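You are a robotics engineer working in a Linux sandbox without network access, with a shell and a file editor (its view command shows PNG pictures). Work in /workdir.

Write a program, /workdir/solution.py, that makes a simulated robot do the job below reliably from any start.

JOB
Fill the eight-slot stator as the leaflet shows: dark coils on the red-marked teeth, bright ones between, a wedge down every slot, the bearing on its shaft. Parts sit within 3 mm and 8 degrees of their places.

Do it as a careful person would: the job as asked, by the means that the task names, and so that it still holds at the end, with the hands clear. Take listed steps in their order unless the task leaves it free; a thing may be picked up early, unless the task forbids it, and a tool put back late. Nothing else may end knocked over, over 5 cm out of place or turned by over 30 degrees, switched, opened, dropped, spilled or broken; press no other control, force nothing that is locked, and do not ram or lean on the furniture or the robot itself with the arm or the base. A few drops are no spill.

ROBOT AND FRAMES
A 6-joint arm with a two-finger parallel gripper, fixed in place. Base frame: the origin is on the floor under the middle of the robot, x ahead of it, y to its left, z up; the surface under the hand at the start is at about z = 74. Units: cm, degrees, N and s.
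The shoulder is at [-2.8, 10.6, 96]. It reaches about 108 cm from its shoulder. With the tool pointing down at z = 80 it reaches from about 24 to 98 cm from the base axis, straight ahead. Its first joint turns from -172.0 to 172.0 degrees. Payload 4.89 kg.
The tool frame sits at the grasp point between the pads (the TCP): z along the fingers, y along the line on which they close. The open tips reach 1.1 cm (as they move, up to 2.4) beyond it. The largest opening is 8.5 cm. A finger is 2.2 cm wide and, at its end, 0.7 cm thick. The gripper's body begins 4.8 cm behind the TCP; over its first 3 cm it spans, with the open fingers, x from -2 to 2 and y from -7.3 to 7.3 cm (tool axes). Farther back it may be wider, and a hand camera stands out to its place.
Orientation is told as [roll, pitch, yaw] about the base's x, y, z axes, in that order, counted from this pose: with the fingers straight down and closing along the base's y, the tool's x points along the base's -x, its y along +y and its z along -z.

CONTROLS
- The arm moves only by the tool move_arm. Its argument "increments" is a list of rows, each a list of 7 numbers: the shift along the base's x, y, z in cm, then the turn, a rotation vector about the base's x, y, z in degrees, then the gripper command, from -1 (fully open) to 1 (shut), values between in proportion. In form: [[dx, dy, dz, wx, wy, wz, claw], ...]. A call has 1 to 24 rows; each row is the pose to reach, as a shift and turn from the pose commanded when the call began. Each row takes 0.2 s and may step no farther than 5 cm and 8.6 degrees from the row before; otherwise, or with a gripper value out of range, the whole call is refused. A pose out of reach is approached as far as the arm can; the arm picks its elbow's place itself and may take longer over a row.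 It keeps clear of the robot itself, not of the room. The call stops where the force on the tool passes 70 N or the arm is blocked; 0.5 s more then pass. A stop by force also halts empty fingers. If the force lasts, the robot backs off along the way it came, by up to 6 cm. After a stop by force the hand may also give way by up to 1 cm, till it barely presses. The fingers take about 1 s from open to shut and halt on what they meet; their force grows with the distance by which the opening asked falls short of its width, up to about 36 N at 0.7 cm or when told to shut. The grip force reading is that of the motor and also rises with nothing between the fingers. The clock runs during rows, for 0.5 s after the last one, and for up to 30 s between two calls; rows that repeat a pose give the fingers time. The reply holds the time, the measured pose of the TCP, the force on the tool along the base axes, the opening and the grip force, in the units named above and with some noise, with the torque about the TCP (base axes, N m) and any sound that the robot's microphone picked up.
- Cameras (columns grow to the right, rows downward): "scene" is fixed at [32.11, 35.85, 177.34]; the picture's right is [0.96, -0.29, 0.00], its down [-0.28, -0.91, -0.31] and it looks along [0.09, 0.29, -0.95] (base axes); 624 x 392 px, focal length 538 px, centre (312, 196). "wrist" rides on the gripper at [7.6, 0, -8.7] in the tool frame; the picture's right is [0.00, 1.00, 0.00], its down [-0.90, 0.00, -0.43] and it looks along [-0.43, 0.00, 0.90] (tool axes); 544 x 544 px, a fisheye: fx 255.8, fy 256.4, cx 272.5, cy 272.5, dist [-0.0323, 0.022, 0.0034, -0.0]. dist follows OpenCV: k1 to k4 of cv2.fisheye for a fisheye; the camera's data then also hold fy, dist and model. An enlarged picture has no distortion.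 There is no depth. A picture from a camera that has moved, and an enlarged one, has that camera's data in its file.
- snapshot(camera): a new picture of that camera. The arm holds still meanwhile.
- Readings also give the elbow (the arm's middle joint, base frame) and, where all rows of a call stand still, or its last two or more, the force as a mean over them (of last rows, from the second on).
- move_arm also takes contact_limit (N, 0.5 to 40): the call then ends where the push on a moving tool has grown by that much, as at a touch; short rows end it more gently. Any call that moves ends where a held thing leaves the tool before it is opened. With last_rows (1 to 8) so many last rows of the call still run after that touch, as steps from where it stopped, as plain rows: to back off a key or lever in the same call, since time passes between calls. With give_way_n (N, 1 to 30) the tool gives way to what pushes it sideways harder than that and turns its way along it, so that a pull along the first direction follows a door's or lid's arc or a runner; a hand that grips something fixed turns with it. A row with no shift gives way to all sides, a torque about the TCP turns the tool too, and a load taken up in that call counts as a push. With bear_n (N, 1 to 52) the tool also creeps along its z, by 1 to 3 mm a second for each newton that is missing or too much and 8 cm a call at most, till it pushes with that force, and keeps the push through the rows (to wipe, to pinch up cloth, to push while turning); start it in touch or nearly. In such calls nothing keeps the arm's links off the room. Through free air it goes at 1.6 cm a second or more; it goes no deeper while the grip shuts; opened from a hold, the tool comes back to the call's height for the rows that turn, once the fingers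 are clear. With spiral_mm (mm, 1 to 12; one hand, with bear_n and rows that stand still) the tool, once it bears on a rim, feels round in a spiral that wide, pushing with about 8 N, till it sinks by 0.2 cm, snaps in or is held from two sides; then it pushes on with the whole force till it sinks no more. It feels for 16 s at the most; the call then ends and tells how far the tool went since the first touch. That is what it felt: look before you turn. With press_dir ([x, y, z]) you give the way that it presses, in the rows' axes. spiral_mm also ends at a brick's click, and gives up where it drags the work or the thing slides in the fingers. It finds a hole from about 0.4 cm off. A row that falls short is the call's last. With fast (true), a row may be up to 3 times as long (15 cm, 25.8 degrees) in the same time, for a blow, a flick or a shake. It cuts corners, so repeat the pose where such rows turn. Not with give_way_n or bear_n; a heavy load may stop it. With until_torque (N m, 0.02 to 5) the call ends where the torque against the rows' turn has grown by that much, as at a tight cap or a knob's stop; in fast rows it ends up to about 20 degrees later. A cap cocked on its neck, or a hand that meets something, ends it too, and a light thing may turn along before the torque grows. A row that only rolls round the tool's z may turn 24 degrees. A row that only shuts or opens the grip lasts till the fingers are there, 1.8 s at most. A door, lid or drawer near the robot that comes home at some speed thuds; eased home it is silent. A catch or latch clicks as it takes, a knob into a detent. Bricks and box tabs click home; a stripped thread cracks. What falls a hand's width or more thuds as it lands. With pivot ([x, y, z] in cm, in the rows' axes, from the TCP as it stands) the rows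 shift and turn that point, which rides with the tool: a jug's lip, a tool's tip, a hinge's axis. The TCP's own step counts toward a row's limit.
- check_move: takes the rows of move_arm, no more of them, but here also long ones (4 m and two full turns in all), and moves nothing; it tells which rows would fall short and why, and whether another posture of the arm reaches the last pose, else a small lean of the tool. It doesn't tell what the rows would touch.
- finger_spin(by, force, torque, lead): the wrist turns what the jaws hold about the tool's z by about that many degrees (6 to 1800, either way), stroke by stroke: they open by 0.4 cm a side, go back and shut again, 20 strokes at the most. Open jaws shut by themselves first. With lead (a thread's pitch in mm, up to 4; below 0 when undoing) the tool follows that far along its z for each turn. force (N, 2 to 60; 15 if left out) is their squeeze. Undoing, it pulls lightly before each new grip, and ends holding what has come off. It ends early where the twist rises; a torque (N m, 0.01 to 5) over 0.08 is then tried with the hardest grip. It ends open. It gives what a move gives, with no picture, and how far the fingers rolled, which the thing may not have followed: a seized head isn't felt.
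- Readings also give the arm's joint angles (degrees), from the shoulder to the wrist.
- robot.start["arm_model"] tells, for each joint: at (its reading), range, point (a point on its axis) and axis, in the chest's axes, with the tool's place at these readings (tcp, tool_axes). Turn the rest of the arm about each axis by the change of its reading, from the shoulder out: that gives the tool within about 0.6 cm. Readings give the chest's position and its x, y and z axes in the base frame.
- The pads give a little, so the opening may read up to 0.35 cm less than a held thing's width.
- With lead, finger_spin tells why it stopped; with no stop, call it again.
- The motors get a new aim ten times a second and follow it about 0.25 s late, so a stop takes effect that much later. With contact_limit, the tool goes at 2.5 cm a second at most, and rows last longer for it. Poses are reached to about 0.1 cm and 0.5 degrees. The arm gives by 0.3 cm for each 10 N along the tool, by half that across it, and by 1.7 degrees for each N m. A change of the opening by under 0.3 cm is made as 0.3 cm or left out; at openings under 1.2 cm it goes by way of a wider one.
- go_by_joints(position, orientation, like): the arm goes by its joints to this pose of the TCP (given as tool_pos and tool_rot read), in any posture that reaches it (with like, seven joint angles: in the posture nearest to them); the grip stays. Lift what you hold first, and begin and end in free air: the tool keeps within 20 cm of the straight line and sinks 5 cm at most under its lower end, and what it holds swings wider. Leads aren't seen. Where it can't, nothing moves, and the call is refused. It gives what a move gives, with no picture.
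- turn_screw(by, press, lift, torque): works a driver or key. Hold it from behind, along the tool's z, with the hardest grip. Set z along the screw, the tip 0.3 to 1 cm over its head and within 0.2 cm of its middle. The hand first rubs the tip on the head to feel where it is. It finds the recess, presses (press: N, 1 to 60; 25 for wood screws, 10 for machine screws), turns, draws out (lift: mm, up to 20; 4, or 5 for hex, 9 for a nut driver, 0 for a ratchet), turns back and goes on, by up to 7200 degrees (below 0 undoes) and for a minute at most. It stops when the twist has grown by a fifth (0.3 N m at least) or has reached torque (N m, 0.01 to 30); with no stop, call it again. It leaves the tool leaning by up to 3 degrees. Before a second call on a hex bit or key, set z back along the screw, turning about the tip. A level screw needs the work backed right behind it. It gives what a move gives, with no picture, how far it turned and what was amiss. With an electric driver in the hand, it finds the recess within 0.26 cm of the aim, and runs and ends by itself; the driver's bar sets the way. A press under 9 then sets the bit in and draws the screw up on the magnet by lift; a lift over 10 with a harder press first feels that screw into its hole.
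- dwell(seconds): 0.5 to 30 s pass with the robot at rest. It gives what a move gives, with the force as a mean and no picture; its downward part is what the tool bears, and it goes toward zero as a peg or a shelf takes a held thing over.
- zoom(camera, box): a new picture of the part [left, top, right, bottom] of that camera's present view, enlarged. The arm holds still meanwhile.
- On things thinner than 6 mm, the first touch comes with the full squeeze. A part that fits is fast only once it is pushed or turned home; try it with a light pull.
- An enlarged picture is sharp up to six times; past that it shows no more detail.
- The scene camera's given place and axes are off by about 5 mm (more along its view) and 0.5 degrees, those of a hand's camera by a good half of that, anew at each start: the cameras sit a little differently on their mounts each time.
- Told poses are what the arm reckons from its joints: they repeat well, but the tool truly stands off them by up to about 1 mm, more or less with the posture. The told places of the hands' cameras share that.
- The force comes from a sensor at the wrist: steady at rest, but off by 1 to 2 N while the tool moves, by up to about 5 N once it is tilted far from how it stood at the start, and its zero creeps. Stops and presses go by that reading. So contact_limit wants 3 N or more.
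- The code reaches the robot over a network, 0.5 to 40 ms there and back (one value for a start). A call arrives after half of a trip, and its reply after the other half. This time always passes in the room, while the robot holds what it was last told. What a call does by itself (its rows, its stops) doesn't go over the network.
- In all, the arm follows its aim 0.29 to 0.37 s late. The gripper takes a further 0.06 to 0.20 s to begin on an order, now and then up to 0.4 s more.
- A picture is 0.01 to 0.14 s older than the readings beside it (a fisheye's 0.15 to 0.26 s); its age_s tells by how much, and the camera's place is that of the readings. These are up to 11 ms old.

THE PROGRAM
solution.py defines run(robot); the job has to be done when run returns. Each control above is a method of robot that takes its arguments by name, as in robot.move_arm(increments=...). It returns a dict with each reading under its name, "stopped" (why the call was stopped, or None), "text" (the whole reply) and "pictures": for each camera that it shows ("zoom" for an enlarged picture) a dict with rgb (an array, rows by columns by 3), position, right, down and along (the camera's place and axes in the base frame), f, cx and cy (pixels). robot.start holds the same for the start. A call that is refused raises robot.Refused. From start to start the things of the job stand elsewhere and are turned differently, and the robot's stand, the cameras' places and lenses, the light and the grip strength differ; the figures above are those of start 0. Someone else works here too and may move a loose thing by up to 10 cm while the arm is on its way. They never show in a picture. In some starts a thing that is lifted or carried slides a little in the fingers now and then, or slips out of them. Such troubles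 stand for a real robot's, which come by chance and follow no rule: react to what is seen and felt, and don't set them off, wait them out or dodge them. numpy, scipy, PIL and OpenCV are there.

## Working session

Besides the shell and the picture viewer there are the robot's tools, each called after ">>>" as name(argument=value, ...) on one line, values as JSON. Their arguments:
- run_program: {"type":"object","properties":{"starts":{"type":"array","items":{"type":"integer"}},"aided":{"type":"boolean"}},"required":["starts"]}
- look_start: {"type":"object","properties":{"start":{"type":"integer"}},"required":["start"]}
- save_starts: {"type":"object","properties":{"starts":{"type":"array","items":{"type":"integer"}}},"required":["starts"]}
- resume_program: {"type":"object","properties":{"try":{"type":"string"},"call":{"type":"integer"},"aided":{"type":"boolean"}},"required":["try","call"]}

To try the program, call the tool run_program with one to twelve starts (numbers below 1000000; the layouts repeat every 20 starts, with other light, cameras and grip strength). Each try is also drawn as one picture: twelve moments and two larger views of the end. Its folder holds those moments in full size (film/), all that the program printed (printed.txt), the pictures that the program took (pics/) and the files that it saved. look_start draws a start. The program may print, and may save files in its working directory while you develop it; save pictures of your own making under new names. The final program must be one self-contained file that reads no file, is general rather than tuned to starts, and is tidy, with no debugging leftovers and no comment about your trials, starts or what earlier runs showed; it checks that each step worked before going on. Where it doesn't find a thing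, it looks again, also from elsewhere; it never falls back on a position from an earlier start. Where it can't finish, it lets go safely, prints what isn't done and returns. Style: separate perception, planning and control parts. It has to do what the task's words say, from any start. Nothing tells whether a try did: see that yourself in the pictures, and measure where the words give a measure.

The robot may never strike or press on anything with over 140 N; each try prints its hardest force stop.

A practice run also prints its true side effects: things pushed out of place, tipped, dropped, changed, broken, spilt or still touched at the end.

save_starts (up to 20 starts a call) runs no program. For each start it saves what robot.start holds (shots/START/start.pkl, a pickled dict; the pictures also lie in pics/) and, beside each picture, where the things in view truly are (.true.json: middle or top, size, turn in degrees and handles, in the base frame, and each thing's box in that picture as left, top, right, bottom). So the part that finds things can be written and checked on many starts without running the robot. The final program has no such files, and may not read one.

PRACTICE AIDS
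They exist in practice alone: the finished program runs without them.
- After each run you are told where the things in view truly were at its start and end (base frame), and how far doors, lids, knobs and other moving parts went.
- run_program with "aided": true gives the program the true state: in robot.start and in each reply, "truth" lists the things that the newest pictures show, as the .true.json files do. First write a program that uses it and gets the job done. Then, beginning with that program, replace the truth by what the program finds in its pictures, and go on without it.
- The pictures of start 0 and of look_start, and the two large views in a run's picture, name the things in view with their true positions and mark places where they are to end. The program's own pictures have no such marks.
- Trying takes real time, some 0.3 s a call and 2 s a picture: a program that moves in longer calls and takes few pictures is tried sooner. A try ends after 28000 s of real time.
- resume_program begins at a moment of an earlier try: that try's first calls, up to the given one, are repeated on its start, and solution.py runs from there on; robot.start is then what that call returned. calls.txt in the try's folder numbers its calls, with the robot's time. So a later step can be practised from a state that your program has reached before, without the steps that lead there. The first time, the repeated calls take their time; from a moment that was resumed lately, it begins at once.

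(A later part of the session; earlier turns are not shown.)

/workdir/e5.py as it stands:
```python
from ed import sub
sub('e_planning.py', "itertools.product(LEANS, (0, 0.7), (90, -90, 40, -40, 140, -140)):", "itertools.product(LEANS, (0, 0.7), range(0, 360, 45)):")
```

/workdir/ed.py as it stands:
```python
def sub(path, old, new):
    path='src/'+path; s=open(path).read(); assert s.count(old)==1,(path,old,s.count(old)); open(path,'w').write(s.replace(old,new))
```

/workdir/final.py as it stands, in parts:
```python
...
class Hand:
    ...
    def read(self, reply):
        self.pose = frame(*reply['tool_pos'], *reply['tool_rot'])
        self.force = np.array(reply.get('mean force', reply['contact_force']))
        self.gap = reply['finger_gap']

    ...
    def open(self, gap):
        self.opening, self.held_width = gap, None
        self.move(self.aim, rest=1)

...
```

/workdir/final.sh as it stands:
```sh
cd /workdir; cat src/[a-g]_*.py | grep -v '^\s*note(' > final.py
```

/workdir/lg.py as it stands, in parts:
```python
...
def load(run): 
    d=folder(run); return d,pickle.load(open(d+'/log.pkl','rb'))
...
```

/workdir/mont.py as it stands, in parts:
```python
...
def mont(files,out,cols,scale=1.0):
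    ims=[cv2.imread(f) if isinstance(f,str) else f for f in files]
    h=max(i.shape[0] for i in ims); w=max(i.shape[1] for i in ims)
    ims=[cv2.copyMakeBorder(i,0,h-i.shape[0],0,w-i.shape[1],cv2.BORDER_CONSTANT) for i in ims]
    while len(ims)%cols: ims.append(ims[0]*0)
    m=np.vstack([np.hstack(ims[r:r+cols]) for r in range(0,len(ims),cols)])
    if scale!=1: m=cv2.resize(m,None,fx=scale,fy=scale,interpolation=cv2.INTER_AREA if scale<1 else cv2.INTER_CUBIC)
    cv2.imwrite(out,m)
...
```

>>> run_program(starts=[3,8,11,16])

```text
start 3: the program ran to its end; ended at 1920 s after 1102 calls; force stops 0; side effects: none; picture: runs/041_start3/film.png
truly, at the start (base frame, cm): dark running coil middle [9.5, 77.4, 77.4], turned 45.0 degrees; broad bamboo wedge middle [42.8, 44.2, 76.8], turned 45.0 degrees; bright starting coil middle [14.5, 82.4, 77.4], turned 45.0 degrees; broad bamboo wedge middle [46.3, 40.7, 76.8], turned 45.0 degrees; dark running coil middle [18.0, 78.8, 77.4], turned 45.0 degrees; broad bamboo wedge middle [49.9, 37.1, 76.8], turned 45.0 degrees; bright starting coil middle [13.1, 73.9, 77.4], turned 45.0 degrees; broad bamboo wedge middle [53.4, 33.6, 76.8], turned 45.0 degrees; dark running coil middle [16.6, 70.4, 77.4], turned 45.0 degrees; broad bamboo wedge middle [47.7, 49.1, 76.8], turned 45.0 degrees; bright starting coil middle [21.6, 75.3, 77.4], turned 45.0 degrees; broad bamboo wedge middle [51.3, 45.6, 76.8], turned 45.0 degrees; dark running coil middle [25.1, 71.8, 77.4], turned 45.0 degrees; broad bamboo wedge middle [54.8, 42.1, 76.8], turned 45.0 degrees; bright starting coil middle [20.2, 66.8, 77.4], turned 45.0 degrees; broad bamboo wedge middle [58.3, 38.5, 76.8], turned 45.0 degrees
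truly, at the end (base frame, cm): dark running coil middle [29.5, 59.5, 82.1], turned -45.0 degrees; broad bamboo wedge middle [30.4, 61.6, 82.8], turned 113.0 degrees; bright starting coil middle [32.6, 52.3, 82.1], turned 90.0 degrees; broad bamboo wedge middle [34.6, 61.5, 82.8], turned 67.0 degrees; dark running coil middle [35.6, 53.6, 82.1], turned -45.0 degrees; broad bamboo wedge middle [37.5, 58.6, 82.8], turned -157.0 degrees; bright starting coil middle [36.7, 56.5, 82.1], turned 0.0 degrees; broad bamboo wedge middle [37.6, 54.4, 82.8], turned 158.0 degrees; dark running coil middle [35.5, 59.5, 82.1], turned 45.0 degrees; broad bamboo wedge middle [27.5, 58.6, 82.8], turned -22.0 degrees; bright starting coil middle [28.3, 56.5, 82.1], turned 0.0 degrees; broad bamboo wedge middle [30.5, 51.5, 82.8], turned 67.0 degrees; dark running coil middle [29.6, 53.5, 82.1], turned 45.0 degrees; broad bamboo wedge middle [27.5, 54.4, 82.8], turned 22.0 degrees; bright starting coil middle [32.6, 60.7, 82.1], turned 90.0 degrees; broad bamboo wedge middle [34.6, 51.5, 82.8], turned -68.0 degrees
The stator is filled.
real 2080 [(210, 'lost'), (465, 'lost'), (487, 'lost'), (510, 'held'), (528, 'held'), (569, 'held'), (631, 'lost'), (828, 'lost'), (851, 'held'), (957, 'lost')]

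start 8: the program ran to its end; ended at 3360 s after 1608 calls; force stops 0; side effects: none; picture: runs/041_start8/film.png
truly, at the start (base frame, cm): dark running coil middle [20.2, 81.0, 77.4], turned 45.0 degrees; broad bamboo wedge middle [53.4, 47.7, 76.8], turned 45.0 degrees; bright starting coil middle [25.1, 85.9, 77.4], turned 45.0 degrees; broad bamboo wedge middle [56.9, 44.2, 76.8], turned 45.0 degrees; dark running coil middle [28.6, 82.4, 77.4], turned 45.0 degrees; broad bamboo wedge middle [60.5, 40.7, 76.8], turned 45.0 degrees; bright starting coil middle [23.7, 77.4, 77.4], turned 45.0 degrees; broad bamboo wedge middle [64.0, 37.1, 76.8], turned 45.0 degrees; dark running coil middle [27.2, 73.9, 77.4], turned 45.0 degrees; broad bamboo wedge middle [58.3, 52.7, 76.8], turned 45.0 degrees; bright starting coil middle [32.2, 78.8, 77.4], turned 45.0 degrees; broad bamboo wedge middle [61.9, 49.1, 76.8], turned 45.0 degrees; dark running coil middle [35.7, 75.3, 77.4], turned 45.0 degrees; broad bamboo wedge middle [65.4, 45.6, 76.8], turned 45.0 degrees; bright starting coil middle [30.8, 70.4, 77.4], turned 45.0 degrees; broad bamboo wedge middle [68.9, 42.1, 76.8], turned 45.0 degrees
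truly, at the end (base frame, cm): dark running coil middle [40.1, 63.0, 82.1], turned -43.0 degrees; broad bamboo wedge middle [45.3, 55.2, 82.8], turned -66.0 degrees; bright starting coil middle [43.2, 55.9, 82.1], turned 91.0 degrees; broad bamboo wedge middle [48.1, 62.2, 82.8], turned 24.0 degrees; dark running coil middle [46.1, 57.1, 82.1], turned -44.0 degrees; broad bamboo wedge middle [45.1, 65.1, 82.8], turned -111.0 degrees; bright starting coil middle [47.3, 60.2, 82.1], turned 1.0 degrees; broad bamboo wedge middle [38.0, 62.0, 82.8], turned -22.0 degrees; dark running coil middle [46.0, 63.1, 82.1], turned 46.0 degrees; broad bamboo wedge middle [48.2, 58.1, 82.8], turned -21.0 degrees; bright starting coil middle [38.9, 59.9, 82.1], turned 1.0 degrees; broad bamboo wedge middle [40.9, 65.1, 82.8], turned -66.0 degrees; dark running coil middle [40.2, 57.1, 82.1], turned 46.0 degrees; broad bamboo wedge middle [38.1, 57.9, 82.8], turned -156.0 degrees; bright starting coil middle [43.0, 64.3, 82.1], turned 93.0 degrees; broad bamboo wedge middle [41.2, 55.0, 82.8], turned 69.0 degrees
The stator is filled.
real 4114 [(397, 'lost'), (429, 'lost'), (462, 'lost'), (485, 'held'), (605, 'lost'), (759, 'lost'), (930, 'lost'), (960, 'held'), (1066, 'lost'), (1165, 'lost')]

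start 11: the program ran to its end; ended at 2723 s after 1453 calls; force stops 0; side effects: none; picture: runs/041_start11/film.png
truly, at the start (base frame, cm): dark running coil middle [56.5, 53.0, 77.4], turned 0.0 degrees; broad bamboo wedge middle [56.5, 6.0, 76.8], turned 0.0 degrees; bright starting coil middle [63.5, 53.0, 77.4], turned 0.0 degrees; broad bamboo wedge middle [56.5, 1.0, 76.8], turned 0.0 degrees; dark running coil middle [63.5, 48.0, 77.4], turned 0.0 degrees; broad bamboo wedge middle [56.5, -4.0, 76.8], turned 0.0 degrees; bright starting coil middle [56.5, 48.0, 77.4], turned 0.0 degrees; broad bamboo wedge middle [56.5, -9.0, 76.8], turned 0.0 degrees; dark running coil middle [56.5, 43.0, 77.4], turned 0.0 degrees; broad bamboo wedge middle [63.5, 6.0, 76.8], turned 0.0 degrees; bright starting coil middle [63.5, 43.0, 77.4], turned 0.0 degrees; broad bamboo wedge middle [63.5, 1.0, 76.8], turned 0.0 degrees; dark running coil middle [63.5, 38.0, 77.4], turned 0.0 degrees; broad bamboo wedge middle [63.5, -4.0, 76.8], turned 0.0 degrees; bright starting coil middle [56.5, 38.0, 77.4], turned 0.0 degrees; broad bamboo wedge middle [63.5, -9.0, 76.8], turned 0.0 degrees
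truly, at the end (base frame, cm): dark running coil middle [58.1, 26.2, 82.1], turned -89.0 degrees; broad bamboo wedge middle [60.1, 27.0, 82.8], turned 68.0 degrees; bright starting coil middle [55.1, 19.0, 82.1], turned 45.0 degrees; broad bamboo wedge middle [63.1, 24.1, 82.8], turned -157.0 degrees; dark running coil middle [58.0, 17.8, 82.1], turned 90.0 degrees; broad bamboo wedge middle [63.1, 19.9, 82.8], turned -22.0 degrees; bright starting coil middle [61.0, 19.1, 82.1], turned -45.0 degrees; broad bamboo wedge middle [60.1, 17.0, 82.8], turned 112.0 degrees; dark running coil middle [62.2, 22.0, 82.1], turned 0.0 degrees; broad bamboo wedge middle [55.9, 27.0, 82.8], turned -68.0 degrees; bright starting coil middle [55.1, 25.0, 82.1], turned -45.0 degrees; broad bamboo wedge middle [53.0, 19.9, 82.8], turned 23.0 degrees; dark running coil middle [53.8, 21.9, 82.1], turned 0.0 degrees; broad bamboo wedge middle [53.0, 24.0, 82.8], turned -22.0 degrees; bright starting coil middle [60.9, 25.1, 82.1], turned 45.0 degrees; broad bamboo wedge middle [56.0, 17.0, 82.8], turned -112.0 degrees
The stator is filled.
real 3302 [(168, 'lost'), (223, 'held'), (461, 'lost'), (601, 'lost'), (642, 'held'), (705, 'lost'), (747, 'held'), (811, 'lost'), (851, 'held'), (891, 'held')]

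start 16: the program ran to its end; ended at 2286 s after 1240 calls; force stops 0; side effects: none; picture: runs/041_start16/film.png
truly, at the start (base frame, cm): dark running coil middle [56.5, 48.0, 77.4], turned 0.0 degrees; broad bamboo wedge middle [56.5, 1.0, 76.8], turned 0.0 degrees; bright starting coil middle [63.5, 48.0, 77.4], turned 0.0 degrees; broad bamboo wedge middle [56.5, -4.0, 76.8], turned 0.0 degrees; dark running coil middle [63.5, 43.0, 77.4], turned 0.0 degrees; broad bamboo wedge middle [56.5, -9.0, 76.8], turned 0.0 degrees; bright starting coil middle [56.5, 43.0, 77.4], turned 0.0 degrees; broad bamboo wedge middle [56.5, -14.0, 76.8], turned 0.0 degrees; dark running coil middle [56.5, 38.0, 77.4], turned 0.0 degrees; broad bamboo wedge middle [63.5, 1.0, 76.8], turned 0.0 degrees; bright starting coil middle [63.5, 38.0, 77.4], turned 0.0 degrees; broad bamboo wedge middle [63.5, -4.0, 76.8], turned 0.0 degrees; dark running coil middle [63.5, 33.0, 77.4], turned 0.0 degrees; broad bamboo wedge middle [63.5, -9.0, 76.8], turned 0.0 degrees; bright starting coil middle [56.5, 33.0, 77.4], turned 0.0 degrees; broad bamboo wedge middle [63.5, -14.0, 76.8], turned 0.0 degrees
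truly, at the end (base frame, cm): dark running coil middle [58.0, 21.3, 82.1], turned -90.0 degrees; broad bamboo wedge middle [63.0, 19.1, 82.8], turned 22.0 degrees; bright starting coil middle [55.1, 14.1, 82.1], turned 45.0 degrees; broad bamboo wedge middle [56.0, 12.0, 82.8], turned 67.0 degrees; dark running coil middle [58.0, 12.8, 82.1], turned -90.0 degrees; broad bamboo wedge middle [63.1, 14.9, 82.8], turned -23.0 degrees; bright starting coil middle [61.0, 14.1, 82.1], turned -45.0 degrees; broad bamboo wedge middle [60.1, 22.1, 82.8], turned 67.0 degrees; dark running coil middle [62.2, 17.0, 82.1], turned 0.0 degrees; broad bamboo wedge middle [60.1, 12.0, 82.8], turned -67.0 degrees; bright starting coil middle [55.1, 20.1, 82.1], turned -45.0 degrees; broad bamboo wedge middle [53.0, 19.2, 82.8], turned -22.0 degrees; dark running coil middle [53.8, 17.1, 82.1], turned 0.0 degrees; broad bamboo wedge middle [53.0, 15.0, 82.8], turned 22.0 degrees; bright starting coil middle [61.0, 20.0, 82.1], turned 45.0 degrees; broad bamboo wedge middle [55.9, 22.0, 82.8], turned 112.0 degrees
The stator is filled.
real 2774 [(394, 'lost'), (417, 'held'), (436, 'held'), (535, 'lost'), (568, 'lost'), (590, 'held'), (670, 'lost'), (693, 'held'), (907, 'lost'), (933, 'gone')]
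```

```bash
cd /workdir && rm -f hook.py; python - <<'E'
import pickle,collections,numpy as np
for s in (3,8,11,16):
    L=pickle.load(open(f'runs/041_start{s}/log.pkl','rb'))
    c=collections.Counter(e['tag'] for e in L)
    print(s,{k:c[k] for k in('forced','lost','gone','astray','drag','room','down','FAILED')},'no plan',sum(e['tag']=='plan' and not e['plan'] for e in L),'bad grips',[(e['call'],round(e['left'],2)) for e in L if e['tag']=='grip' and not e['ok']], 'maxF',round(max(np.linalg.norm(e['reply'].get('contact_force',[0])) for e in L),1))
E
sh final.sh; python lint.py; awk 'length>100' final.py
```

```text
3 {'forced': 4, 'lost': 6, 'gone': 0, 'astray': 0, 'drag': 0, 'room': 0, 'down': 9, 'FAILED': 0} no plan 0 bad grips [] maxF 8.8
8 {'forced': 9, 'lost': 9, 'gone': 3, 'astray': 0, 'drag': 1, 'room': 2, 'down': 20, 'FAILED': 0} no plan 0 bad grips [(416, np.float64(0.39)), (449, np.float64(-0.22)), (1152, np.float64(0.3)), (1388, np.float64(0.43))] maxF 8.5
11 {'forced': 9, 'lost': 9, 'gone': 0, 'astray': 0, 'drag': 0, 'room': 0, 'down': 22, 'FAILED': 0} no plan 0 bad grips [] maxF 9.6
16 {'forced': 5, 'lost': 5, 'gone': 2, 'astray': 0, 'drag': 1, 'room': 1, 'down': 11, 'FAILED': 0} no plan 0 bad grips [(554, np.float64(0.5)), (927, np.float64(0.02)), (1054, np.float64(0.77))] maxF 8.6
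unused def run
long 1408
2169 lines False
        """A plan with the least awkward grip that is free; at worst the part topples in the open."""
```

```bash
cd /workdir && python - <<'E'
from ed import sub
sub('e_planning.py','"""A plan with the least awkward grip that is free; at worst the part topples in the open."""','"""A plan with the least awkward free grip; at worst the part topples in the open."""')
E
sh final.sh && python - <<'E'
s=open('/workdir/final.py').read()
while '\n\n\n\n' in s: s=s.replace('\n\n\n\n','\n\n\n')
open('/workdir/final.py','w').write(s)
E
python lint.py; python -c "import ast;ast.parse(open('final.py').read())" && cp final.py solution.py && cp final.py bak/final_v10.py && rm -rf bak/src_v10 && cp -r src bak/src_v10; grep -nE "note\(|open\(['\"]|pickle|truth|/workdir" solution.py; diff bak/final_v9.py solution.py | grep -c '^[<>]'; ls hook.py resume.json 2>&1
```

```text
unused def run
2168 lines False
107
ls: cannot access 'hook.py': No such file or directory
ls: cannot access 'resume.json': No such file or directory
```

>>> run_program(starts=[183,184,185,186,187,188,189,190,191,192,193,196])

```text
start 183: the program ran to its end; ended at 1138 s after 841 calls; force stops 0; side effects: none; picture: runs/042_start183/film.png
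truly, at the start (base frame, cm): dark running coil middle [9.5, 77.4, 77.4], turned 45.0 degrees; broad bamboo wedge middle [42.8, 44.2, 76.8], turned 45.0 degrees; bright starting coil middle [14.5, 82.4, 77.4], turned 45.0 degrees; broad bamboo wedge middle [46.3, 40.7, 76.8], turned 45.0 degrees; dark running coil middle [18.0, 78.8, 77.4], turned 45.0 degrees; broad bamboo wedge middle [49.9, 37.1, 76.8], turned 45.0 degrees; bright starting coil middle [13.1, 73.9, 77.4], turned 45.0 degrees; broad bamboo wedge middle [53.4, 33.6, 76.8], turned 45.0 degrees; dark running coil middle [16.6, 70.4, 77.4], turned 45.0 degrees; broad bamboo wedge middle [47.7, 49.1, 76.8], turned 45.0 degrees; bright starting coil middle [21.6, 75.3, 77.4], turned 45.0 degrees; broad bamboo wedge middle [51.3, 45.6, 76.8], turned 45.0 degrees; dark running coil middle [25.1, 71.8, 77.4], turned 45.0 degrees; broad bamboo wedge middle [54.8, 42.1, 76.8], turned 45.0 degrees; bright starting coil middle [20.2, 66.8, 77.4], turned 45.0 degrees; broad bamboo wedge middle [58.3, 38.5, 76.8], turned 45.0 degrees
truly, at the end (base frame, cm): dark running coil middle [29.5, 59.5, 82.1], turned -44.0 degrees; broad bamboo wedge middle [30.4, 61.6, 82.8], turned 113.0 degrees; bright starting coil middle [32.6, 52.4, 82.1], turned 91.0 degrees; broad bamboo wedge middle [34.5, 61.7, 82.8], turned 68.0 degrees; dark running coil middle [35.5, 53.6, 82.1], turned -44.0 degrees; broad bamboo wedge middle [37.5, 58.8, 82.8], turned 23.0 degrees; bright starting coil middle [36.7, 56.6, 82.1], turned 1.0 degrees; broad bamboo wedge middle [37.5, 54.6, 82.8], turned 159.0 degrees; dark running coil middle [35.5, 59.6, 82.1], turned 46.0 degrees; broad bamboo wedge middle [27.4, 58.6, 82.8],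 turned -22.0 degrees; bright starting coil middle [28.3, 56.5, 82.1], turned 1.0 degrees; broad bamboo wedge middle [27.5, 54.4, 82.8], turned 23.0 degrees; dark running coil middle [29.6, 53.6, 82.1], turned 46.0 degrees; broad bamboo wedge middle [30.4, 51.6, 82.8], turned 67.0 degrees; bright starting coil middle [32.5, 60.8, 82.1], turned 91.0 degrees; broad bamboo wedge middle [34.7, 51.6, 82.8], turned 113.0 degrees
The stator is filled.

start 184: the program ran to its end; ended at 1117 s after 816 calls; force stops 0; side effects: none; picture: runs/042_start184/film.png
truly, at the start (base frame, cm): dark running coil middle [13.1, 73.9, 77.4], turned 45.0 degrees; broad bamboo wedge middle [46.3, 40.7, 76.8], turned 45.0 degrees; bright starting coil middle [18.0, 78.8, 77.4], turned 45.0 degrees; broad bamboo wedge middle [49.9, 37.1, 76.8], turned 45.0 degrees; dark running coil middle [21.6, 75.3, 77.4], turned 45.0 degrees; broad bamboo wedge middle [53.4, 33.6, 76.8], turned 45.0 degrees; bright starting coil middle [16.6, 70.4, 77.4], turned 45.0 degrees; broad bamboo wedge middle [56.9, 30.1, 76.8], turned 45.0 degrees; dark running coil middle [20.2, 66.8, 77.4], turned 45.0 degrees; broad bamboo wedge middle [51.3, 45.6, 76.8], turned 45.0 degrees; bright starting coil middle [25.1, 71.8, 77.4], turned 45.0 degrees; broad bamboo wedge middle [54.8, 42.1, 76.8], turned 45.0 degrees; dark running coil middle [28.6, 68.2, 77.4], turned 45.0 degrees; broad bamboo wedge middle [58.3, 38.5, 76.8], turned 45.0 degrees; bright starting coil middle [23.7, 63.3, 77.4], turned 45.0 degrees; broad bamboo wedge middle [61.9, 35.0, 76.8], turned 45.0 degrees
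truly, at the end (base frame, cm): dark running coil middle [33.1, 56.0, 82.1], turned -44.0 degrees; broad bamboo wedge middle [38.0, 58.0, 82.8], turned 68.0 degrees; bright starting coil middle [36.1, 48.8, 82.1], turned 91.0 degrees; broad bamboo wedge middle [41.0, 55.2, 82.8], turned 23.0 degrees; dark running coil middle [39.0, 50.0, 82.1], turned -44.0 degrees; broad bamboo wedge middle [33.8, 58.1, 82.8], turned 113.0 degrees; bright starting coil middle [40.3, 53.1, 82.1], turned 1.0 degrees; broad bamboo wedge middle [41.1, 51.0, 82.8], turned 158.0 degrees; dark running coil middle [39.0, 56.0, 82.1], turned 46.0 degrees; broad bamboo wedge middle [34.0, 48.0, 82.8], turned 67.0 degrees; bright starting coil middle [31.8, 53.0, 82.1], turned 1.0 degrees; broad bamboo wedge middle [31.0, 50.9, 82.8], turned 23.0 degrees; dark running coil middle [33.0, 49.9, 82.1], turned 46.0 degrees; broad bamboo wedge middle [30.9, 55.0, 82.8], turned 158.0 degrees; bright starting coil middle [36.0, 57.2, 82.1], turned 91.0 degrees; broad bamboo wedge middle [38.2, 48.0, 82.8], turned 113.0 degrees
The stator is filled.

start 185: the program ran to its end; ended at 1379 s after 942 calls; force stops 1, the hardest at 70 N; side effects: none; picture: runs/042_start185/film.png
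truly, at the start (base frame, cm): dark running coil middle [56.5, 53.0, 77.4], turned 0.0 degrees; broad bamboo wedge middle [56.5, 6.0, 76.8], turned 0.0 degrees; bright starting coil middle [63.5, 53.0, 77.4], turned 0.0 degrees; broad bamboo wedge middle [56.5, 1.0, 76.8], turned 0.0 degrees; dark running coil middle [63.5, 48.0, 77.4], turned 0.0 degrees; broad bamboo wedge middle [56.5, -4.0, 76.8], turned 0.0 degrees; bright starting coil middle [56.5, 48.0, 77.4], turned 0.0 degrees; broad bamboo wedge middle [56.5, -9.0, 76.8], turned 0.0 degrees; dark running coil middle [56.5, 43.0, 77.4], turned 0.0 degrees; broad bamboo wedge middle [63.5, 6.0, 76.8], turned 0.0 degrees; bright starting coil middle [63.5, 43.0, 77.4], turned 0.0 degrees; broad bamboo wedge middle [63.5, 1.0, 76.8], turned 0.0 degrees; dark running coil middle [63.5, 38.0, 77.4], turned 0.0 degrees; broad bamboo wedge middle [63.5, -4.0, 76.8], turned 0.0 degrees; bright starting coil middle [56.5, 38.0, 77.4], turned 0.0 degrees; broad bamboo wedge middle [63.5, -9.0, 76.8], turned 0.0 degrees
truly, at the end (base frame, cm): dark running coil middle [57.9, 26.2, 82.1], turned -89.0 degrees; broad bamboo wedge middle [60.1, 27.1, 82.8], turned 69.0 degrees; bright starting coil middle [55.2, 18.9, 82.1], turned 46.0 degrees; broad bamboo wedge middle [63.0, 24.2, 82.8], turned 24.0 degrees; dark running coil middle [58.2, 17.8, 82.1], turned -89.0 degrees; broad bamboo wedge middle [63.1, 20.0, 82.8], turned -21.0 degrees; bright starting coil middle [61.1, 19.1, 82.1], turned 136.0 degrees; broad bamboo wedge middle [60.2, 17.0, 82.8], turned 114.0 degrees; dark running coil middle [62.2, 22.0, 82.1], turned 1.0 degrees; broad bamboo wedge middle [55.9, 27.0, 82.8], turned -66.0 degrees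; bright starting coil middle [55.0, 24.9, 82.1], turned -44.0 degrees; broad bamboo wedge middle [53.0, 19.8, 82.8], turned 24.0 degrees; dark running coil middle [53.8, 21.9, 82.1], turned 1.0 degrees; broad bamboo wedge middle [53.0, 24.0, 82.8], turned -21.0 degrees; bright starting coil middle [61.0, 25.0, 82.1], turned 46.0 degrees; broad bamboo wedge middle [56.1, 16.9, 82.8], turned 69.0 degrees
The stator is filled.

start 186: the program ran to its end; ended at 1075 s after 810 calls; force stops 0; side effects: none; picture: runs/042_start186/film.png
truly, at the start (base frame, cm): dark running coil middle [56.5, 48.0, 77.4], turned 0.0 degrees; broad bamboo wedge middle [56.5, 1.0, 76.8], turned 0.0 degrees; bright starting coil middle [63.5, 48.0, 77.4], turned 0.0 degrees; broad bamboo wedge middle [56.5, -4.0, 76.8], turned 0.0 degrees; dark running coil middle [63.5, 43.0, 77.4], turned 0.0 degrees; broad bamboo wedge middle [56.5, -9.0, 76.8], turned 0.0 degrees; bright starting coil middle [56.5, 43.0, 77.4], turned 0.0 degrees; broad bamboo wedge middle [56.5, -14.0, 76.8], turned 0.0 degrees; dark running coil middle [56.5, 38.0, 77.4], turned 0.0 degrees; broad bamboo wedge middle [63.5, 1.0, 76.8], turned 0.0 degrees; bright starting coil middle [63.5, 38.0, 77.4], turned 0.0 degrees; broad bamboo wedge middle [63.5, -4.0, 76.8], turned 0.0 degrees; dark running coil middle [63.5, 33.0, 77.4], turned 0.0 degrees; broad bamboo wedge middle [63.5, -9.0, 76.8], turned 0.0 degrees; bright starting coil middle [56.5, 33.0, 77.4], turned 0.0 degrees; broad bamboo wedge middle [63.5, -14.0, 76.8], turned 0.0 degrees
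truly, at the end (base frame, cm): dark running coil middle [58.0, 21.2, 82.1], turned -90.0 degrees; broad bamboo wedge middle [63.1, 19.2, 82.8], turned 23.0 degrees; bright starting coil middle [55.0, 14.1, 82.1], turned 45.0 degrees; broad bamboo wedge middle [63.1, 14.9, 82.8], turned -22.0 degrees; dark running coil middle [58.1, 12.8, 82.1], turned -90.0 degrees; broad bamboo wedge middle [60.0, 22.1, 82.8], turned 67.0 degrees; bright starting coil middle [61.0, 14.1, 82.1], turned -45.0 degrees; broad bamboo wedge middle [60.1, 12.0, 82.8], turned 113.0 degrees; dark running coil middle [62.2, 17.1, 82.1], turned 0.0 degrees; broad bamboo wedge middle [52.9, 19.1, 82.8], turned -22.0 degrees; bright starting coil middle [55.1, 20.0, 82.1], turned -45.0 degrees; broad bamboo wedge middle [52.9, 14.9, 82.8], turned 23.0 degrees; dark running coil middle [53.8, 17.0, 82.1], turned 0.0 degrees; broad bamboo wedge middle [55.9, 22.1, 82.8], turned 113.0 degrees; bright starting coil middle [60.9, 20.1, 82.1], turned 45.0 degrees; broad bamboo wedge middle [56.0, 12.0, 82.8], turned 68.0 degrees
The stator is filled.

start 187: the program ran to its end; ended at 1226 s after 902 calls; force stops 0; side effects: none; picture: runs/042_start187/film.png
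truly, at the start (base frame, cm): dark running coil middle [16.6, 84.5, 77.4], turned 45.0 degrees; broad bamboo wedge middle [49.9, 51.3, 76.8], turned 45.0 degrees; bright starting coil middle [21.6, 89.4, 77.4], turned 45.0 degrees; broad bamboo wedge middle [53.4, 47.7, 76.8], turned 45.0 degrees; dark running coil middle [25.1, 85.9, 77.4], turned 45.0 degrees; broad bamboo wedge middle [56.9, 44.2, 76.8], turned 45.0 degrees; bright starting coil middle [20.2, 81.0, 77.4], turned 45.0 degrees; broad bamboo wedge middle [60.5, 40.7, 76.8], turned 45.0 degrees; dark running coil middle [23.7, 77.4, 77.4], turned 45.0 degrees; broad bamboo wedge middle [54.8, 56.2, 76.8], turned 45.0 degrees; bright starting coil middle [28.6, 82.4, 77.4], turned 45.0 degrees; broad bamboo wedge middle [58.3, 52.7, 76.8], turned 45.0 degrees; dark running coil middle [32.2, 78.8, 77.4], turned 45.0 degrees; broad bamboo wedge middle [61.9, 49.1, 76.8], turned 45.0 degrees; bright starting coil middle [27.2, 73.9, 77.4], turned 45.0 degrees; broad bamboo wedge middle [65.4, 45.6, 76.8], turned 45.0 degrees
truly, at the end (base frame, cm): dark running coil middle [36.6, 66.7, 82.1], turned -45.0 degrees; broad bamboo wedge middle [37.5, 68.7, 82.8], turned 112.0 degrees; bright starting coil middle [35.3, 63.6, 82.1], turned 0.0 degrees; broad bamboo wedge middle [41.6, 68.7, 82.8], turned 67.0 degrees; dark running coil middle [42.6, 60.7, 82.1], turned -45.0 degrees; broad bamboo wedge middle [44.6, 65.7, 82.8], turned 22.0 degrees; bright starting coil middle [43.7, 63.7, 82.1], turned 0.0 degrees; broad bamboo wedge middle [44.6, 61.5, 82.8], turned -23.0 degrees; dark running coil middle [42.6, 66.6, 82.1], turned 45.0 degrees; broad bamboo wedge middle [34.5, 61.6, 82.8],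 turned 22.0 degrees; bright starting coil middle [39.6, 59.5, 82.1], turned 90.0 degrees; broad bamboo wedge middle [37.4, 58.6, 82.8], turned 67.0 degrees; dark running coil middle [36.5, 60.8, 82.1], turned 45.0 degrees; broad bamboo wedge middle [34.5, 65.8, 82.8], turned 157.0 degrees; bright starting coil middle [39.6, 67.9, 82.1], turned 90.0 degrees; broad bamboo wedge middle [41.6, 58.6, 82.8], turned 113.0 degrees
The stator is filled.

start 188: the program ran to its end; ended at 1208 s after 888 calls; force stops 0; side effects: none; picture: runs/042_start188/film.png
truly, at the start (base frame, cm): dark running coil middle [20.2, 81.0, 77.4], turned 45.0 degrees; broad bamboo wedge middle [53.4, 47.7, 76.8], turned 45.0 degrees; bright starting coil middle [25.1, 85.9, 77.4], turned 45.0 degrees; broad bamboo wedge middle [56.9, 44.2, 76.8], turned 45.0 degrees; dark running coil middle [28.6, 82.4, 77.4], turned 45.0 degrees; broad bamboo wedge middle [60.5, 40.7, 76.8], turned 45.0 degrees; bright starting coil middle [23.7, 77.4, 77.4], turned 45.0 degrees; broad bamboo wedge middle [64.0, 37.1, 76.8], turned 45.0 degrees; dark running coil middle [27.2, 73.9, 77.4], turned 45.0 degrees; broad bamboo wedge middle [58.3, 52.7, 76.8], turned 45.0 degrees; bright starting coil middle [32.2, 78.8, 77.4], turned 45.0 degrees; broad bamboo wedge middle [61.9, 49.1, 76.8], turned 45.0 degrees; dark running coil middle [35.7, 75.3, 77.4], turned 45.0 degrees; broad bamboo wedge middle [65.4, 45.6, 76.8], turned 45.0 degrees; bright starting coil middle [30.8, 70.4, 77.4], turned 45.0 degrees; broad bamboo wedge middle [68.9, 42.1, 76.8], turned 45.0 degrees
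truly, at the end (base frame, cm): dark running coil middle [40.2, 63.1, 82.1], turned -44.0 degrees; broad bamboo wedge middle [45.2, 65.2, 82.8], turned 68.0 degrees; bright starting coil middle [43.3, 55.9, 82.1], turned 91.0 degrees; broad bamboo wedge middle [48.2, 62.2, 82.8], turned 24.0 degrees; dark running coil middle [46.2, 57.2, 82.1], turned -44.0 degrees; broad bamboo wedge middle [48.3, 58.1, 82.8], turned -22.0 degrees; bright starting coil middle [43.1, 64.3, 82.1], turned 91.0 degrees; broad bamboo wedge middle [41.1, 65.2, 82.8], turned 113.0 degrees; dark running coil middle [46.1, 63.1, 82.1], turned 46.0 degrees; broad bamboo wedge middle [38.1, 58.0, 82.8], turned 23.0 degrees; bright starting coil middle [39.0, 60.1, 82.1], turned 1.0 degrees; broad bamboo wedge middle [41.1, 55.1, 82.8], turned 68.0 degrees; dark running coil middle [40.3, 57.1, 82.1], turned 46.0 degrees; broad bamboo wedge middle [38.1, 62.2, 82.8], turned 158.0 degrees; bright starting coil middle [47.4, 60.2, 82.1], turned 1.0 degrees; broad bamboo wedge middle [45.3, 55.1, 82.8], turned 113.0 degrees
The stator is filled.

start 189: the program ran to its end; ended at 1091 s after 798 calls; force stops 0; side effects: none; picture: runs/042_start189/film.png
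truly, at the start (base frame, cm): dark running coil middle [56.5, 48.0, 77.4], turned 0.0 degrees; broad bamboo wedge middle [56.5, 1.0, 76.8], turned 0.0 degrees; bright starting coil middle [63.5, 48.0, 77.4], turned 0.0 degrees; broad bamboo wedge middle [56.5, -4.0, 76.8], turned 0.0 degrees; dark running coil middle [63.5, 43.0, 77.4], turned 0.0 degrees; broad bamboo wedge middle [56.5, -9.0, 76.8], turned 0.0 degrees; bright starting coil middle [56.5, 43.0, 77.4], turned 0.0 degrees; broad bamboo wedge middle [56.5, -14.0, 76.8], turned 0.0 degrees; dark running coil middle [56.5, 38.0, 77.4], turned 0.0 degrees; broad bamboo wedge middle [63.5, 1.0, 76.8], turned 0.0 degrees; bright starting coil middle [63.5, 38.0, 77.4], turned 0.0 degrees; broad bamboo wedge middle [63.5, -4.0, 76.8], turned 0.0 degrees; dark running coil middle [63.5, 33.0, 77.4], turned 0.0 degrees; broad bamboo wedge middle [63.5, -9.0, 76.8], turned 0.0 degrees; bright starting coil middle [56.5, 33.0, 77.4], turned 0.0 degrees; broad bamboo wedge middle [63.5, -14.0, 76.8], turned 0.0 degrees
truly, at the end (base frame, cm): dark running coil middle [58.0, 21.2, 82.1], turned -90.0 degrees; broad bamboo wedge middle [63.1, 19.1, 82.8], turned 23.0 degrees; bright starting coil middle [55.1, 14.0, 82.1], turned 45.0 degrees; broad bamboo wedge middle [63.1, 14.9, 82.8], turned -23.0 degrees; dark running coil middle [58.0, 12.8, 82.1], turned -90.0 degrees; broad bamboo wedge middle [60.1, 22.1, 82.8], turned 67.0 degrees; bright starting coil middle [60.9, 14.0, 82.1], turned -45.0 degrees; broad bamboo wedge middle [60.1, 11.9, 82.8], turned 113.0 degrees; dark running coil middle [62.2, 17.0, 82.1], turned 0.0 degrees; broad bamboo wedge middle [53.0, 19.1, 82.8], turned -23.0 degrees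; bright starting coil middle [55.0, 20.0, 82.1], turned -45.0 degrees; broad bamboo wedge middle [53.0, 15.0, 82.8], turned 22.0 degrees; dark running coil middle [53.8, 17.0, 82.1], turned 0.0 degrees; broad bamboo wedge middle [55.9, 22.1, 82.8], turned 113.0 degrees; bright starting coil middle [61.1, 19.9, 82.1], turned 45.0 degrees; broad bamboo wedge middle [55.9, 12.0, 82.8], turned 68.0 degrees
The stator is filled.

start 190: the program ran to its end; ended at 1172 s after 836 calls; force stops 0; side effects: none; picture: runs/042_start190/film.png
truly, at the start (base frame, cm): dark running coil middle [20.2, 73.9, 77.4], turned 45.0 degrees; broad bamboo wedge middle [53.4, 40.7, 76.8], turned 45.0 degrees; bright starting coil middle [25.1, 78.8, 77.4], turned 45.0 degrees; broad bamboo wedge middle [56.9, 37.1, 76.8], turned 45.0 degrees; dark running coil middle [28.6, 75.3, 77.4], turned 45.0 degrees; broad bamboo wedge middle [60.5, 33.6, 76.8], turned 45.0 degrees; bright starting coil middle [23.7, 70.4, 77.4], turned 45.0 degrees; broad bamboo wedge middle [64.0, 30.1, 76.8], turned 45.0 degrees; dark running coil middle [27.2, 66.8, 77.4], turned 45.0 degrees; broad bamboo wedge middle [58.3, 45.6, 76.8], turned 45.0 degrees; bright starting coil middle [32.2, 71.8, 77.4], turned 45.0 degrees; broad bamboo wedge middle [61.9, 42.1, 76.8], turned 45.0 degrees; dark running coil middle [35.7, 68.2, 77.4], turned 45.0 degrees; broad bamboo wedge middle [65.4, 38.5, 76.8], turned 45.0 degrees; bright starting coil middle [30.8, 63.3, 77.4], turned 45.0 degrees; broad bamboo wedge middle [68.9, 35.0, 76.8], turned 45.0 degrees
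truly, at the end (base frame, cm): dark running coil middle [40.3, 56.0, 82.1], turned -45.0 degrees; broad bamboo wedge middle [45.3, 58.1, 82.8], turned 67.0 degrees; bright starting coil middle [43.2, 48.8, 82.1], turned 90.0 degrees; broad bamboo wedge middle [48.2, 55.0, 82.8], turned 22.0 degrees; dark running coil middle [46.2, 50.1, 82.1], turned -45.0 degrees; broad bamboo wedge middle [41.2, 58.0, 82.8], turned 112.0 degrees; bright starting coil middle [47.4, 52.9, 82.1], turned 0.0 degrees; broad bamboo wedge middle [48.2, 50.9, 82.8], turned 157.0 degrees; dark running coil middle [46.2, 56.0, 82.1], turned 45.0 degrees; broad bamboo wedge middle [38.1, 51.0, 82.8], turned 23.0 degrees; bright starting coil middle [39.0, 53.1, 82.1], turned 0.0 degrees; broad bamboo wedge middle [41.1, 48.0, 82.8], turned 67.0 degrees; dark running coil middle [40.2, 50.0, 82.1], turned 45.0 degrees; broad bamboo wedge middle [38.1, 55.1, 82.8], turned 157.0 degrees; bright starting coil middle [43.2, 57.3, 82.1], turned 90.0 degrees; broad bamboo wedge middle [45.3, 48.0, 82.8], turned 112.0 degrees
The stator is filled.

start 191: the program ran to its end; ended at 1069 s after 831 calls; force stops 0; side effects: none; picture: runs/042_start191/film.png
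truly, at the start (base frame, cm): dark running coil middle [56.5, 53.0, 77.4], turned 0.0 degrees; broad bamboo wedge middle [56.5, 6.0, 76.8], turned 0.0 degrees; bright starting coil middle [63.5, 53.0, 77.4], turned 0.0 degrees; broad bamboo wedge middle [56.5, 1.0, 76.8], turned 0.0 degrees; dark running coil middle [63.5, 48.0, 77.4], turned 0.0 degrees; broad bamboo wedge middle [56.5, -4.0, 76.8], turned 0.0 degrees; bright starting coil middle [56.5, 48.0, 77.4], turned 0.0 degrees; broad bamboo wedge middle [56.5, -9.0, 76.8], turned 0.0 degrees; dark running coil middle [56.5, 43.0, 77.4], turned 0.0 degrees; broad bamboo wedge middle [63.5, 6.0, 76.8], turned 0.0 degrees; bright starting coil middle [63.5, 43.0, 77.4], turned 0.0 degrees; broad bamboo wedge middle [63.5, 1.0, 76.8], turned 0.0 degrees; dark running coil middle [63.5, 38.0, 77.4], turned 0.0 degrees; broad bamboo wedge middle [63.5, -4.0, 76.8], turned 0.0 degrees; bright starting coil middle [56.5, 38.0, 77.4], turned 0.0 degrees; broad bamboo wedge middle [63.5, -9.0, 76.8], turned 0.0 degrees
truly, at the end (base frame, cm): dark running coil middle [58.3, 26.3, 82.1], turned -95.0 degrees; broad bamboo wedge middle [60.3, 26.9, 82.8], turned 64.0 degrees; bright starting coil middle [54.7, 19.3, 82.1], turned 40.0 degrees; broad bamboo wedge middle [63.1, 23.8, 82.8], turned 19.0 degrees; dark running coil middle [57.8, 17.8, 82.1], turned -94.0 degrees; broad bamboo wedge middle [62.8, 19.7, 82.8], turned -26.0 degrees; bright starting coil middle [60.8, 18.9, 82.1], turned -49.0 degrees; broad bamboo wedge middle [59.7, 16.9, 82.8], turned 109.0 degrees; dark running coil middle [62.2, 21.7, 82.1], turned -4.0 degrees; broad bamboo wedge middle [56.2, 27.2, 82.8], turned -72.0 degrees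; bright starting coil middle [55.2, 25.2, 82.1], turned -49.0 degrees; broad bamboo wedge middle [52.8, 20.3, 82.8], turned 19.0 degrees; dark running coil middle [53.7, 22.4, 82.1], turned -4.0 degrees; broad bamboo wedge middle [53.1, 24.5, 82.8], turned -28.0 degrees; bright starting coil middle [61.2, 24.8, 82.1], turned 41.0 degrees; broad bamboo wedge middle [55.5, 17.2, 82.8], turned 64.0 degrees
The stator is filled.

start 192: the program ran to its end; ended at 987 s after 794 calls; force stops 0; side effects: none; picture: runs/042_start192/film.png
truly, at the start (base frame, cm): dark running coil middle [56.5, 43.0, 77.4], turned 0.0 degrees; broad bamboo wedge middle [56.5, -4.0, 76.8], turned 0.0 degrees; bright starting coil middle [63.5, 43.0, 77.4], turned 0.0 degrees; broad bamboo wedge middle [56.5, -9.0, 76.8], turned 0.0 degrees; dark running coil middle [63.5, 38.0, 77.4], turned 0.0 degrees; broad bamboo wedge middle [56.5, -14.0, 76.8], turned 0.0 degrees; bright starting coil middle [56.5, 38.0, 77.4], turned 0.0 degrees; broad bamboo wedge middle [56.5, -19.0, 76.8], turned 0.0 degrees; dark running coil middle [56.5, 33.0, 77.4], turned 0.0 degrees; broad bamboo wedge middle [63.5, -4.0, 76.8], turned 0.0 degrees; bright starting coil middle [63.5, 33.0, 77.4], turned 0.0 degrees; broad bamboo wedge middle [63.5, -9.0, 76.8], turned 0.0 degrees; dark running coil middle [63.5, 28.0, 77.4], turned 0.0 degrees; broad bamboo wedge middle [63.5, -14.0, 76.8], turned 0.0 degrees; bright starting coil middle [56.5, 28.0, 77.4], turned 0.0 degrees; broad bamboo wedge middle [63.5, -19.0, 76.8], turned 0.0 degrees
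truly, at the end (base frame, cm): dark running coil middle [57.9, 16.2, 82.1], turned -88.0 degrees; broad bamboo wedge middle [63.0, 14.1, 82.8], turned 23.0 degrees; bright starting coil middle [55.0, 14.9, 82.1], turned -44.0 degrees; broad bamboo wedge middle [63.1, 9.9, 82.8], turned -21.0 degrees; dark running coil middle [58.0, 7.7, 82.1], turned -89.0 degrees; broad bamboo wedge middle [60.0, 17.0, 82.8], turned 69.0 degrees; bright starting coil middle [61.1, 9.1, 82.1], turned -44.0 degrees; broad bamboo wedge middle [60.2, 7.0, 82.8], turned 114.0 degrees; dark running coil middle [62.2, 12.0, 82.1], turned 1.0 degrees; broad bamboo wedge middle [53.0, 9.8, 82.8], turned 24.0 degrees; bright starting coil middle [55.1, 8.9, 82.1], turned 46.0 degrees; broad bamboo wedge middle [53.0, 13.9, 82.8], turned -21.0 degrees; dark running coil middle [53.8, 11.8, 82.1], turned 1.0 degrees; broad bamboo wedge middle [55.8, 16.9, 82.8], turned 114.0 degrees; bright starting coil middle [61.0, 15.0, 82.1], turned 46.0 degrees; broad bamboo wedge middle [56.1, 6.9, 82.8], turned 69.0 degrees
The stator is filled.

start 193: the program ran to its end; ended at 1154 s after 838 calls; force stops 0; side effects: none; picture: runs/042_start193/film.png
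truly, at the start (base frame, cm): dark running coil middle [16.6, 91.6, 77.4], turned 45.0 degrees; broad bamboo wedge middle [49.9, 58.3, 76.8], turned 45.0 degrees; bright starting coil middle [21.6, 96.5, 77.4], turned 45.0 degrees; broad bamboo wedge middle [53.4, 54.8, 76.8], turned 45.0 degrees; dark running coil middle [25.1, 93.0, 77.4], turned 45.0 degrees; broad bamboo wedge middle [56.9, 51.3, 76.8], turned 45.0 degrees; bright starting coil middle [20.2, 88.0, 77.4], turned 45.0 degrees; broad bamboo wedge middle [60.5, 47.7, 76.8], turned 45.0 degrees; dark running coil middle [23.7, 84.5, 77.4], turned 45.0 degrees; broad bamboo wedge middle [54.8, 63.3, 76.8], turned 45.0 degrees; bright starting coil middle [28.6, 89.4, 77.4], turned 45.0 degrees; broad bamboo wedge middle [58.3, 59.7, 76.8], turned 45.0 degrees; dark running coil middle [32.2, 85.9, 77.4], turned 45.0 degrees; broad bamboo wedge middle [61.9, 56.2, 76.8], turned 45.0 degrees; bright starting coil middle [27.2, 81.0, 77.4], turned 45.0 degrees; broad bamboo wedge middle [65.4, 52.7, 76.8], turned 45.0 degrees
truly, at the end (base frame, cm): dark running coil middle [36.7, 73.8, 82.1], turned -46.0 degrees; broad bamboo wedge middle [44.6, 68.6, 82.8], turned -23.0 degrees; bright starting coil middle [39.6, 66.6, 82.1], turned -91.0 degrees; broad bamboo wedge middle [37.6, 75.8, 82.8], turned 112.0 degrees; dark running coil middle [42.6, 67.8, 82.1], turned 134.0 degrees; broad bamboo wedge middle [41.8, 75.8, 82.8], turned 68.0 degrees; bright starting coil middle [43.8, 70.7, 82.1], turned -1.0 degrees; broad bamboo wedge middle [44.7, 72.8, 82.8], turned 22.0 degrees; dark running coil middle [42.7, 73.7, 82.1], turned 44.0 degrees; broad bamboo wedge middle [41.7, 65.7, 82.8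], turned 112.0 degrees; bright starting coil middle [35.4, 70.7, 82.1], turned -1.0 degrees; broad bamboo wedge middle [34.6, 72.9, 82.8], turned -23.0 degrees; dark running coil middle [36.6, 67.8, 82.1], turned 44.0 degrees; broad bamboo wedge middle [34.6, 68.7, 82.8], turned 22.0 degrees; bright starting coil middle [39.6, 75.0, 82.1], turned 89.0 degrees; broad bamboo wedge middle [37.5, 65.7, 82.8], turned 67.0 degrees
The stator is filled.

start 196: the program ran to its end; ended at 1062 s after 839 calls; force stops 0; side effects: none; picture: runs/042_start196/film.png
truly, at the start (base frame, cm): dark running coil middle [56.5, 48.0, 77.4], turned 0.0 degrees; broad bamboo wedge middle [56.5, 1.0, 76.8], turned 0.0 degrees; bright starting coil middle [63.5, 48.0, 77.4], turned 0.0 degrees; broad bamboo wedge middle [56.5, -4.0, 76.8], turned 0.0 degrees; dark running coil middle [63.5, 43.0, 77.4], turned 0.0 degrees; broad bamboo wedge middle [56.5, -9.0, 76.8], turned 0.0 degrees; bright starting coil middle [56.5, 43.0, 77.4], turned 0.0 degrees; broad bamboo wedge middle [56.5, -14.0, 76.8], turned 0.0 degrees; dark running coil middle [56.5, 38.0, 77.4], turned 0.0 degrees; broad bamboo wedge middle [63.5, 1.0, 76.8], turned 0.0 degrees; bright starting coil middle [63.5, 38.0, 77.4], turned 0.0 degrees; broad bamboo wedge middle [63.5, -4.0, 76.8], turned 0.0 degrees; dark running coil middle [63.5, 33.0, 77.4], turned 0.0 degrees; broad bamboo wedge middle [63.5, -9.0, 76.8], turned 0.0 degrees; bright starting coil middle [56.5, 33.0, 77.4], turned 0.0 degrees; broad bamboo wedge middle [63.5, -14.0, 76.8], turned 0.0 degrees
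truly, at the end (base frame, cm): dark running coil middle [57.8, 21.2, 82.1], turned -87.0 degrees; broad bamboo wedge middle [63.0, 19.3, 82.8], turned 25.0 degrees; bright starting coil middle [55.2, 13.9, 82.1], turned 48.0 degrees; broad bamboo wedge middle [63.2, 15.2, 82.8], turned -19.0 degrees; dark running coil middle [58.3, 12.8, 82.1], turned -87.0 degrees; broad bamboo wedge middle [59.9, 22.2, 82.8], turned 71.0 degrees; bright starting coil middle [61.1, 14.2, 82.1], turned -42.0 degrees; broad bamboo wedge middle [60.4, 12.1, 82.8], turned 116.0 degrees; dark running coil middle [62.2, 17.2, 82.1], turned 3.0 degrees; broad bamboo wedge middle [53.2, 14.7, 82.8], turned 25.0 degrees; bright starting coil middle [54.9, 19.8, 82.1], turned -42.0 degrees; broad bamboo wedge middle [52.9, 18.8, 82.8], turned -19.0 degrees; dark running coil middle [53.8, 16.8, 82.1], turned 3.0 degrees; broad bamboo wedge middle [55.7, 21.9, 82.8], turned 116.0 degrees; bright starting coil middle [60.9, 20.1, 82.1], turned 48.0 degrees; broad bamboo wedge middle [56.2, 11.9, 82.8], turned 70.0 degrees
The stator is filled.
```

```bash
cd /workdir && cmp solution.py bak/final_v10.py && echo same && ls runs | grep '^042' && cat mont.py && ls runs/042_start185 && ls runs/042_start185/pics | sort -n | tail -5
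```

```text
same
042_start183
042_start184
042_start185
042_start186
042_start187
042_start188
042_start189
042_start190
042_start191
042_start192
042_start193
042_start196
import sys,cv2,numpy as np
def mont(files,out,cols,scale=1.0):
    ims=[cv2.imread(f) if isinstance(f,str) else f for f in files]
    h=max(i.shape[0] for i in ims); w=max(i.shape[1] for i in ims)
    ims=[cv2.copyMakeBorder(i,0,h-i.shape[0],0,w-i.shape[1],cv2.BORDER_CONSTANT) for i in ims]
    while len(ims)%cols: ims.append(ims[0]*0)
    m=np.vstack([np.hstack(ims[r:r+cols]) for r in range(0,len(ims),cols)])
    if scale!=1: m=cv2.resize(m,None,fx=scale,fy=scale,interpolation=cv2.INTER_AREA if scale<1 else cv2.INTER_CUBIC)
    cv2.imwrite(out,m)
if __name__=='__main__':
    mont(sys.argv[4:],sys.argv[1],int(sys.argv[2]),float(sys.argv[3]))
calls.txt
film
film.png
pics
printed.txt
solution.py
996_zoom.png
998_zoom.json
998_zoom.png
1000_zoom.json
1000_zoom.png
```

```bash
cd /workdir && grep -n -i -E "force|stopped" runs/042_start185/calls.txt | head -40; cat runs/042_start185/printed.txt; wc -l solution.py
```

```text
The stator is filled.
2167 solution.py
```

```bash
cd /workdir && python - <<'E'
import glob,os,cv2
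from mont import mont
fs=[]
for d in sorted(glob.glob('runs/042_start*')):
    p=sorted(glob.glob(d+'/pics/*.png'),key=lambda f:int(os.path.basename(f).split('_')[0]))
    im=cv2.imread(p[-1]); im=cv2.resize(im,(480,480))
    cv2.putText(im,d[-3:]+' '+os.path.basename(p[-1]),(5,20),cv2.FONT_HERSHEY_SIMPLEX,0.6,(0,255,255),2)
    fs.append(im)
mont(fs,'m042_last.png',4)
E
head -5 runs/042_start185/calls.txt; ls runs/042_start185/film
```

```text
1 6.2 s move_arm
2 6.2 s zoom
3 11.2 s move_arm
4 11.3 s zoom
5 16.3 s move_arm
00_0s.png
01_37s.png
02_102s.png
03_143s.png
04_198s.png
05_308s.png
06_431s.png
07_702s.png
08_821s.png
09_960s.png
10_1198s.png
11_1379s.png
```

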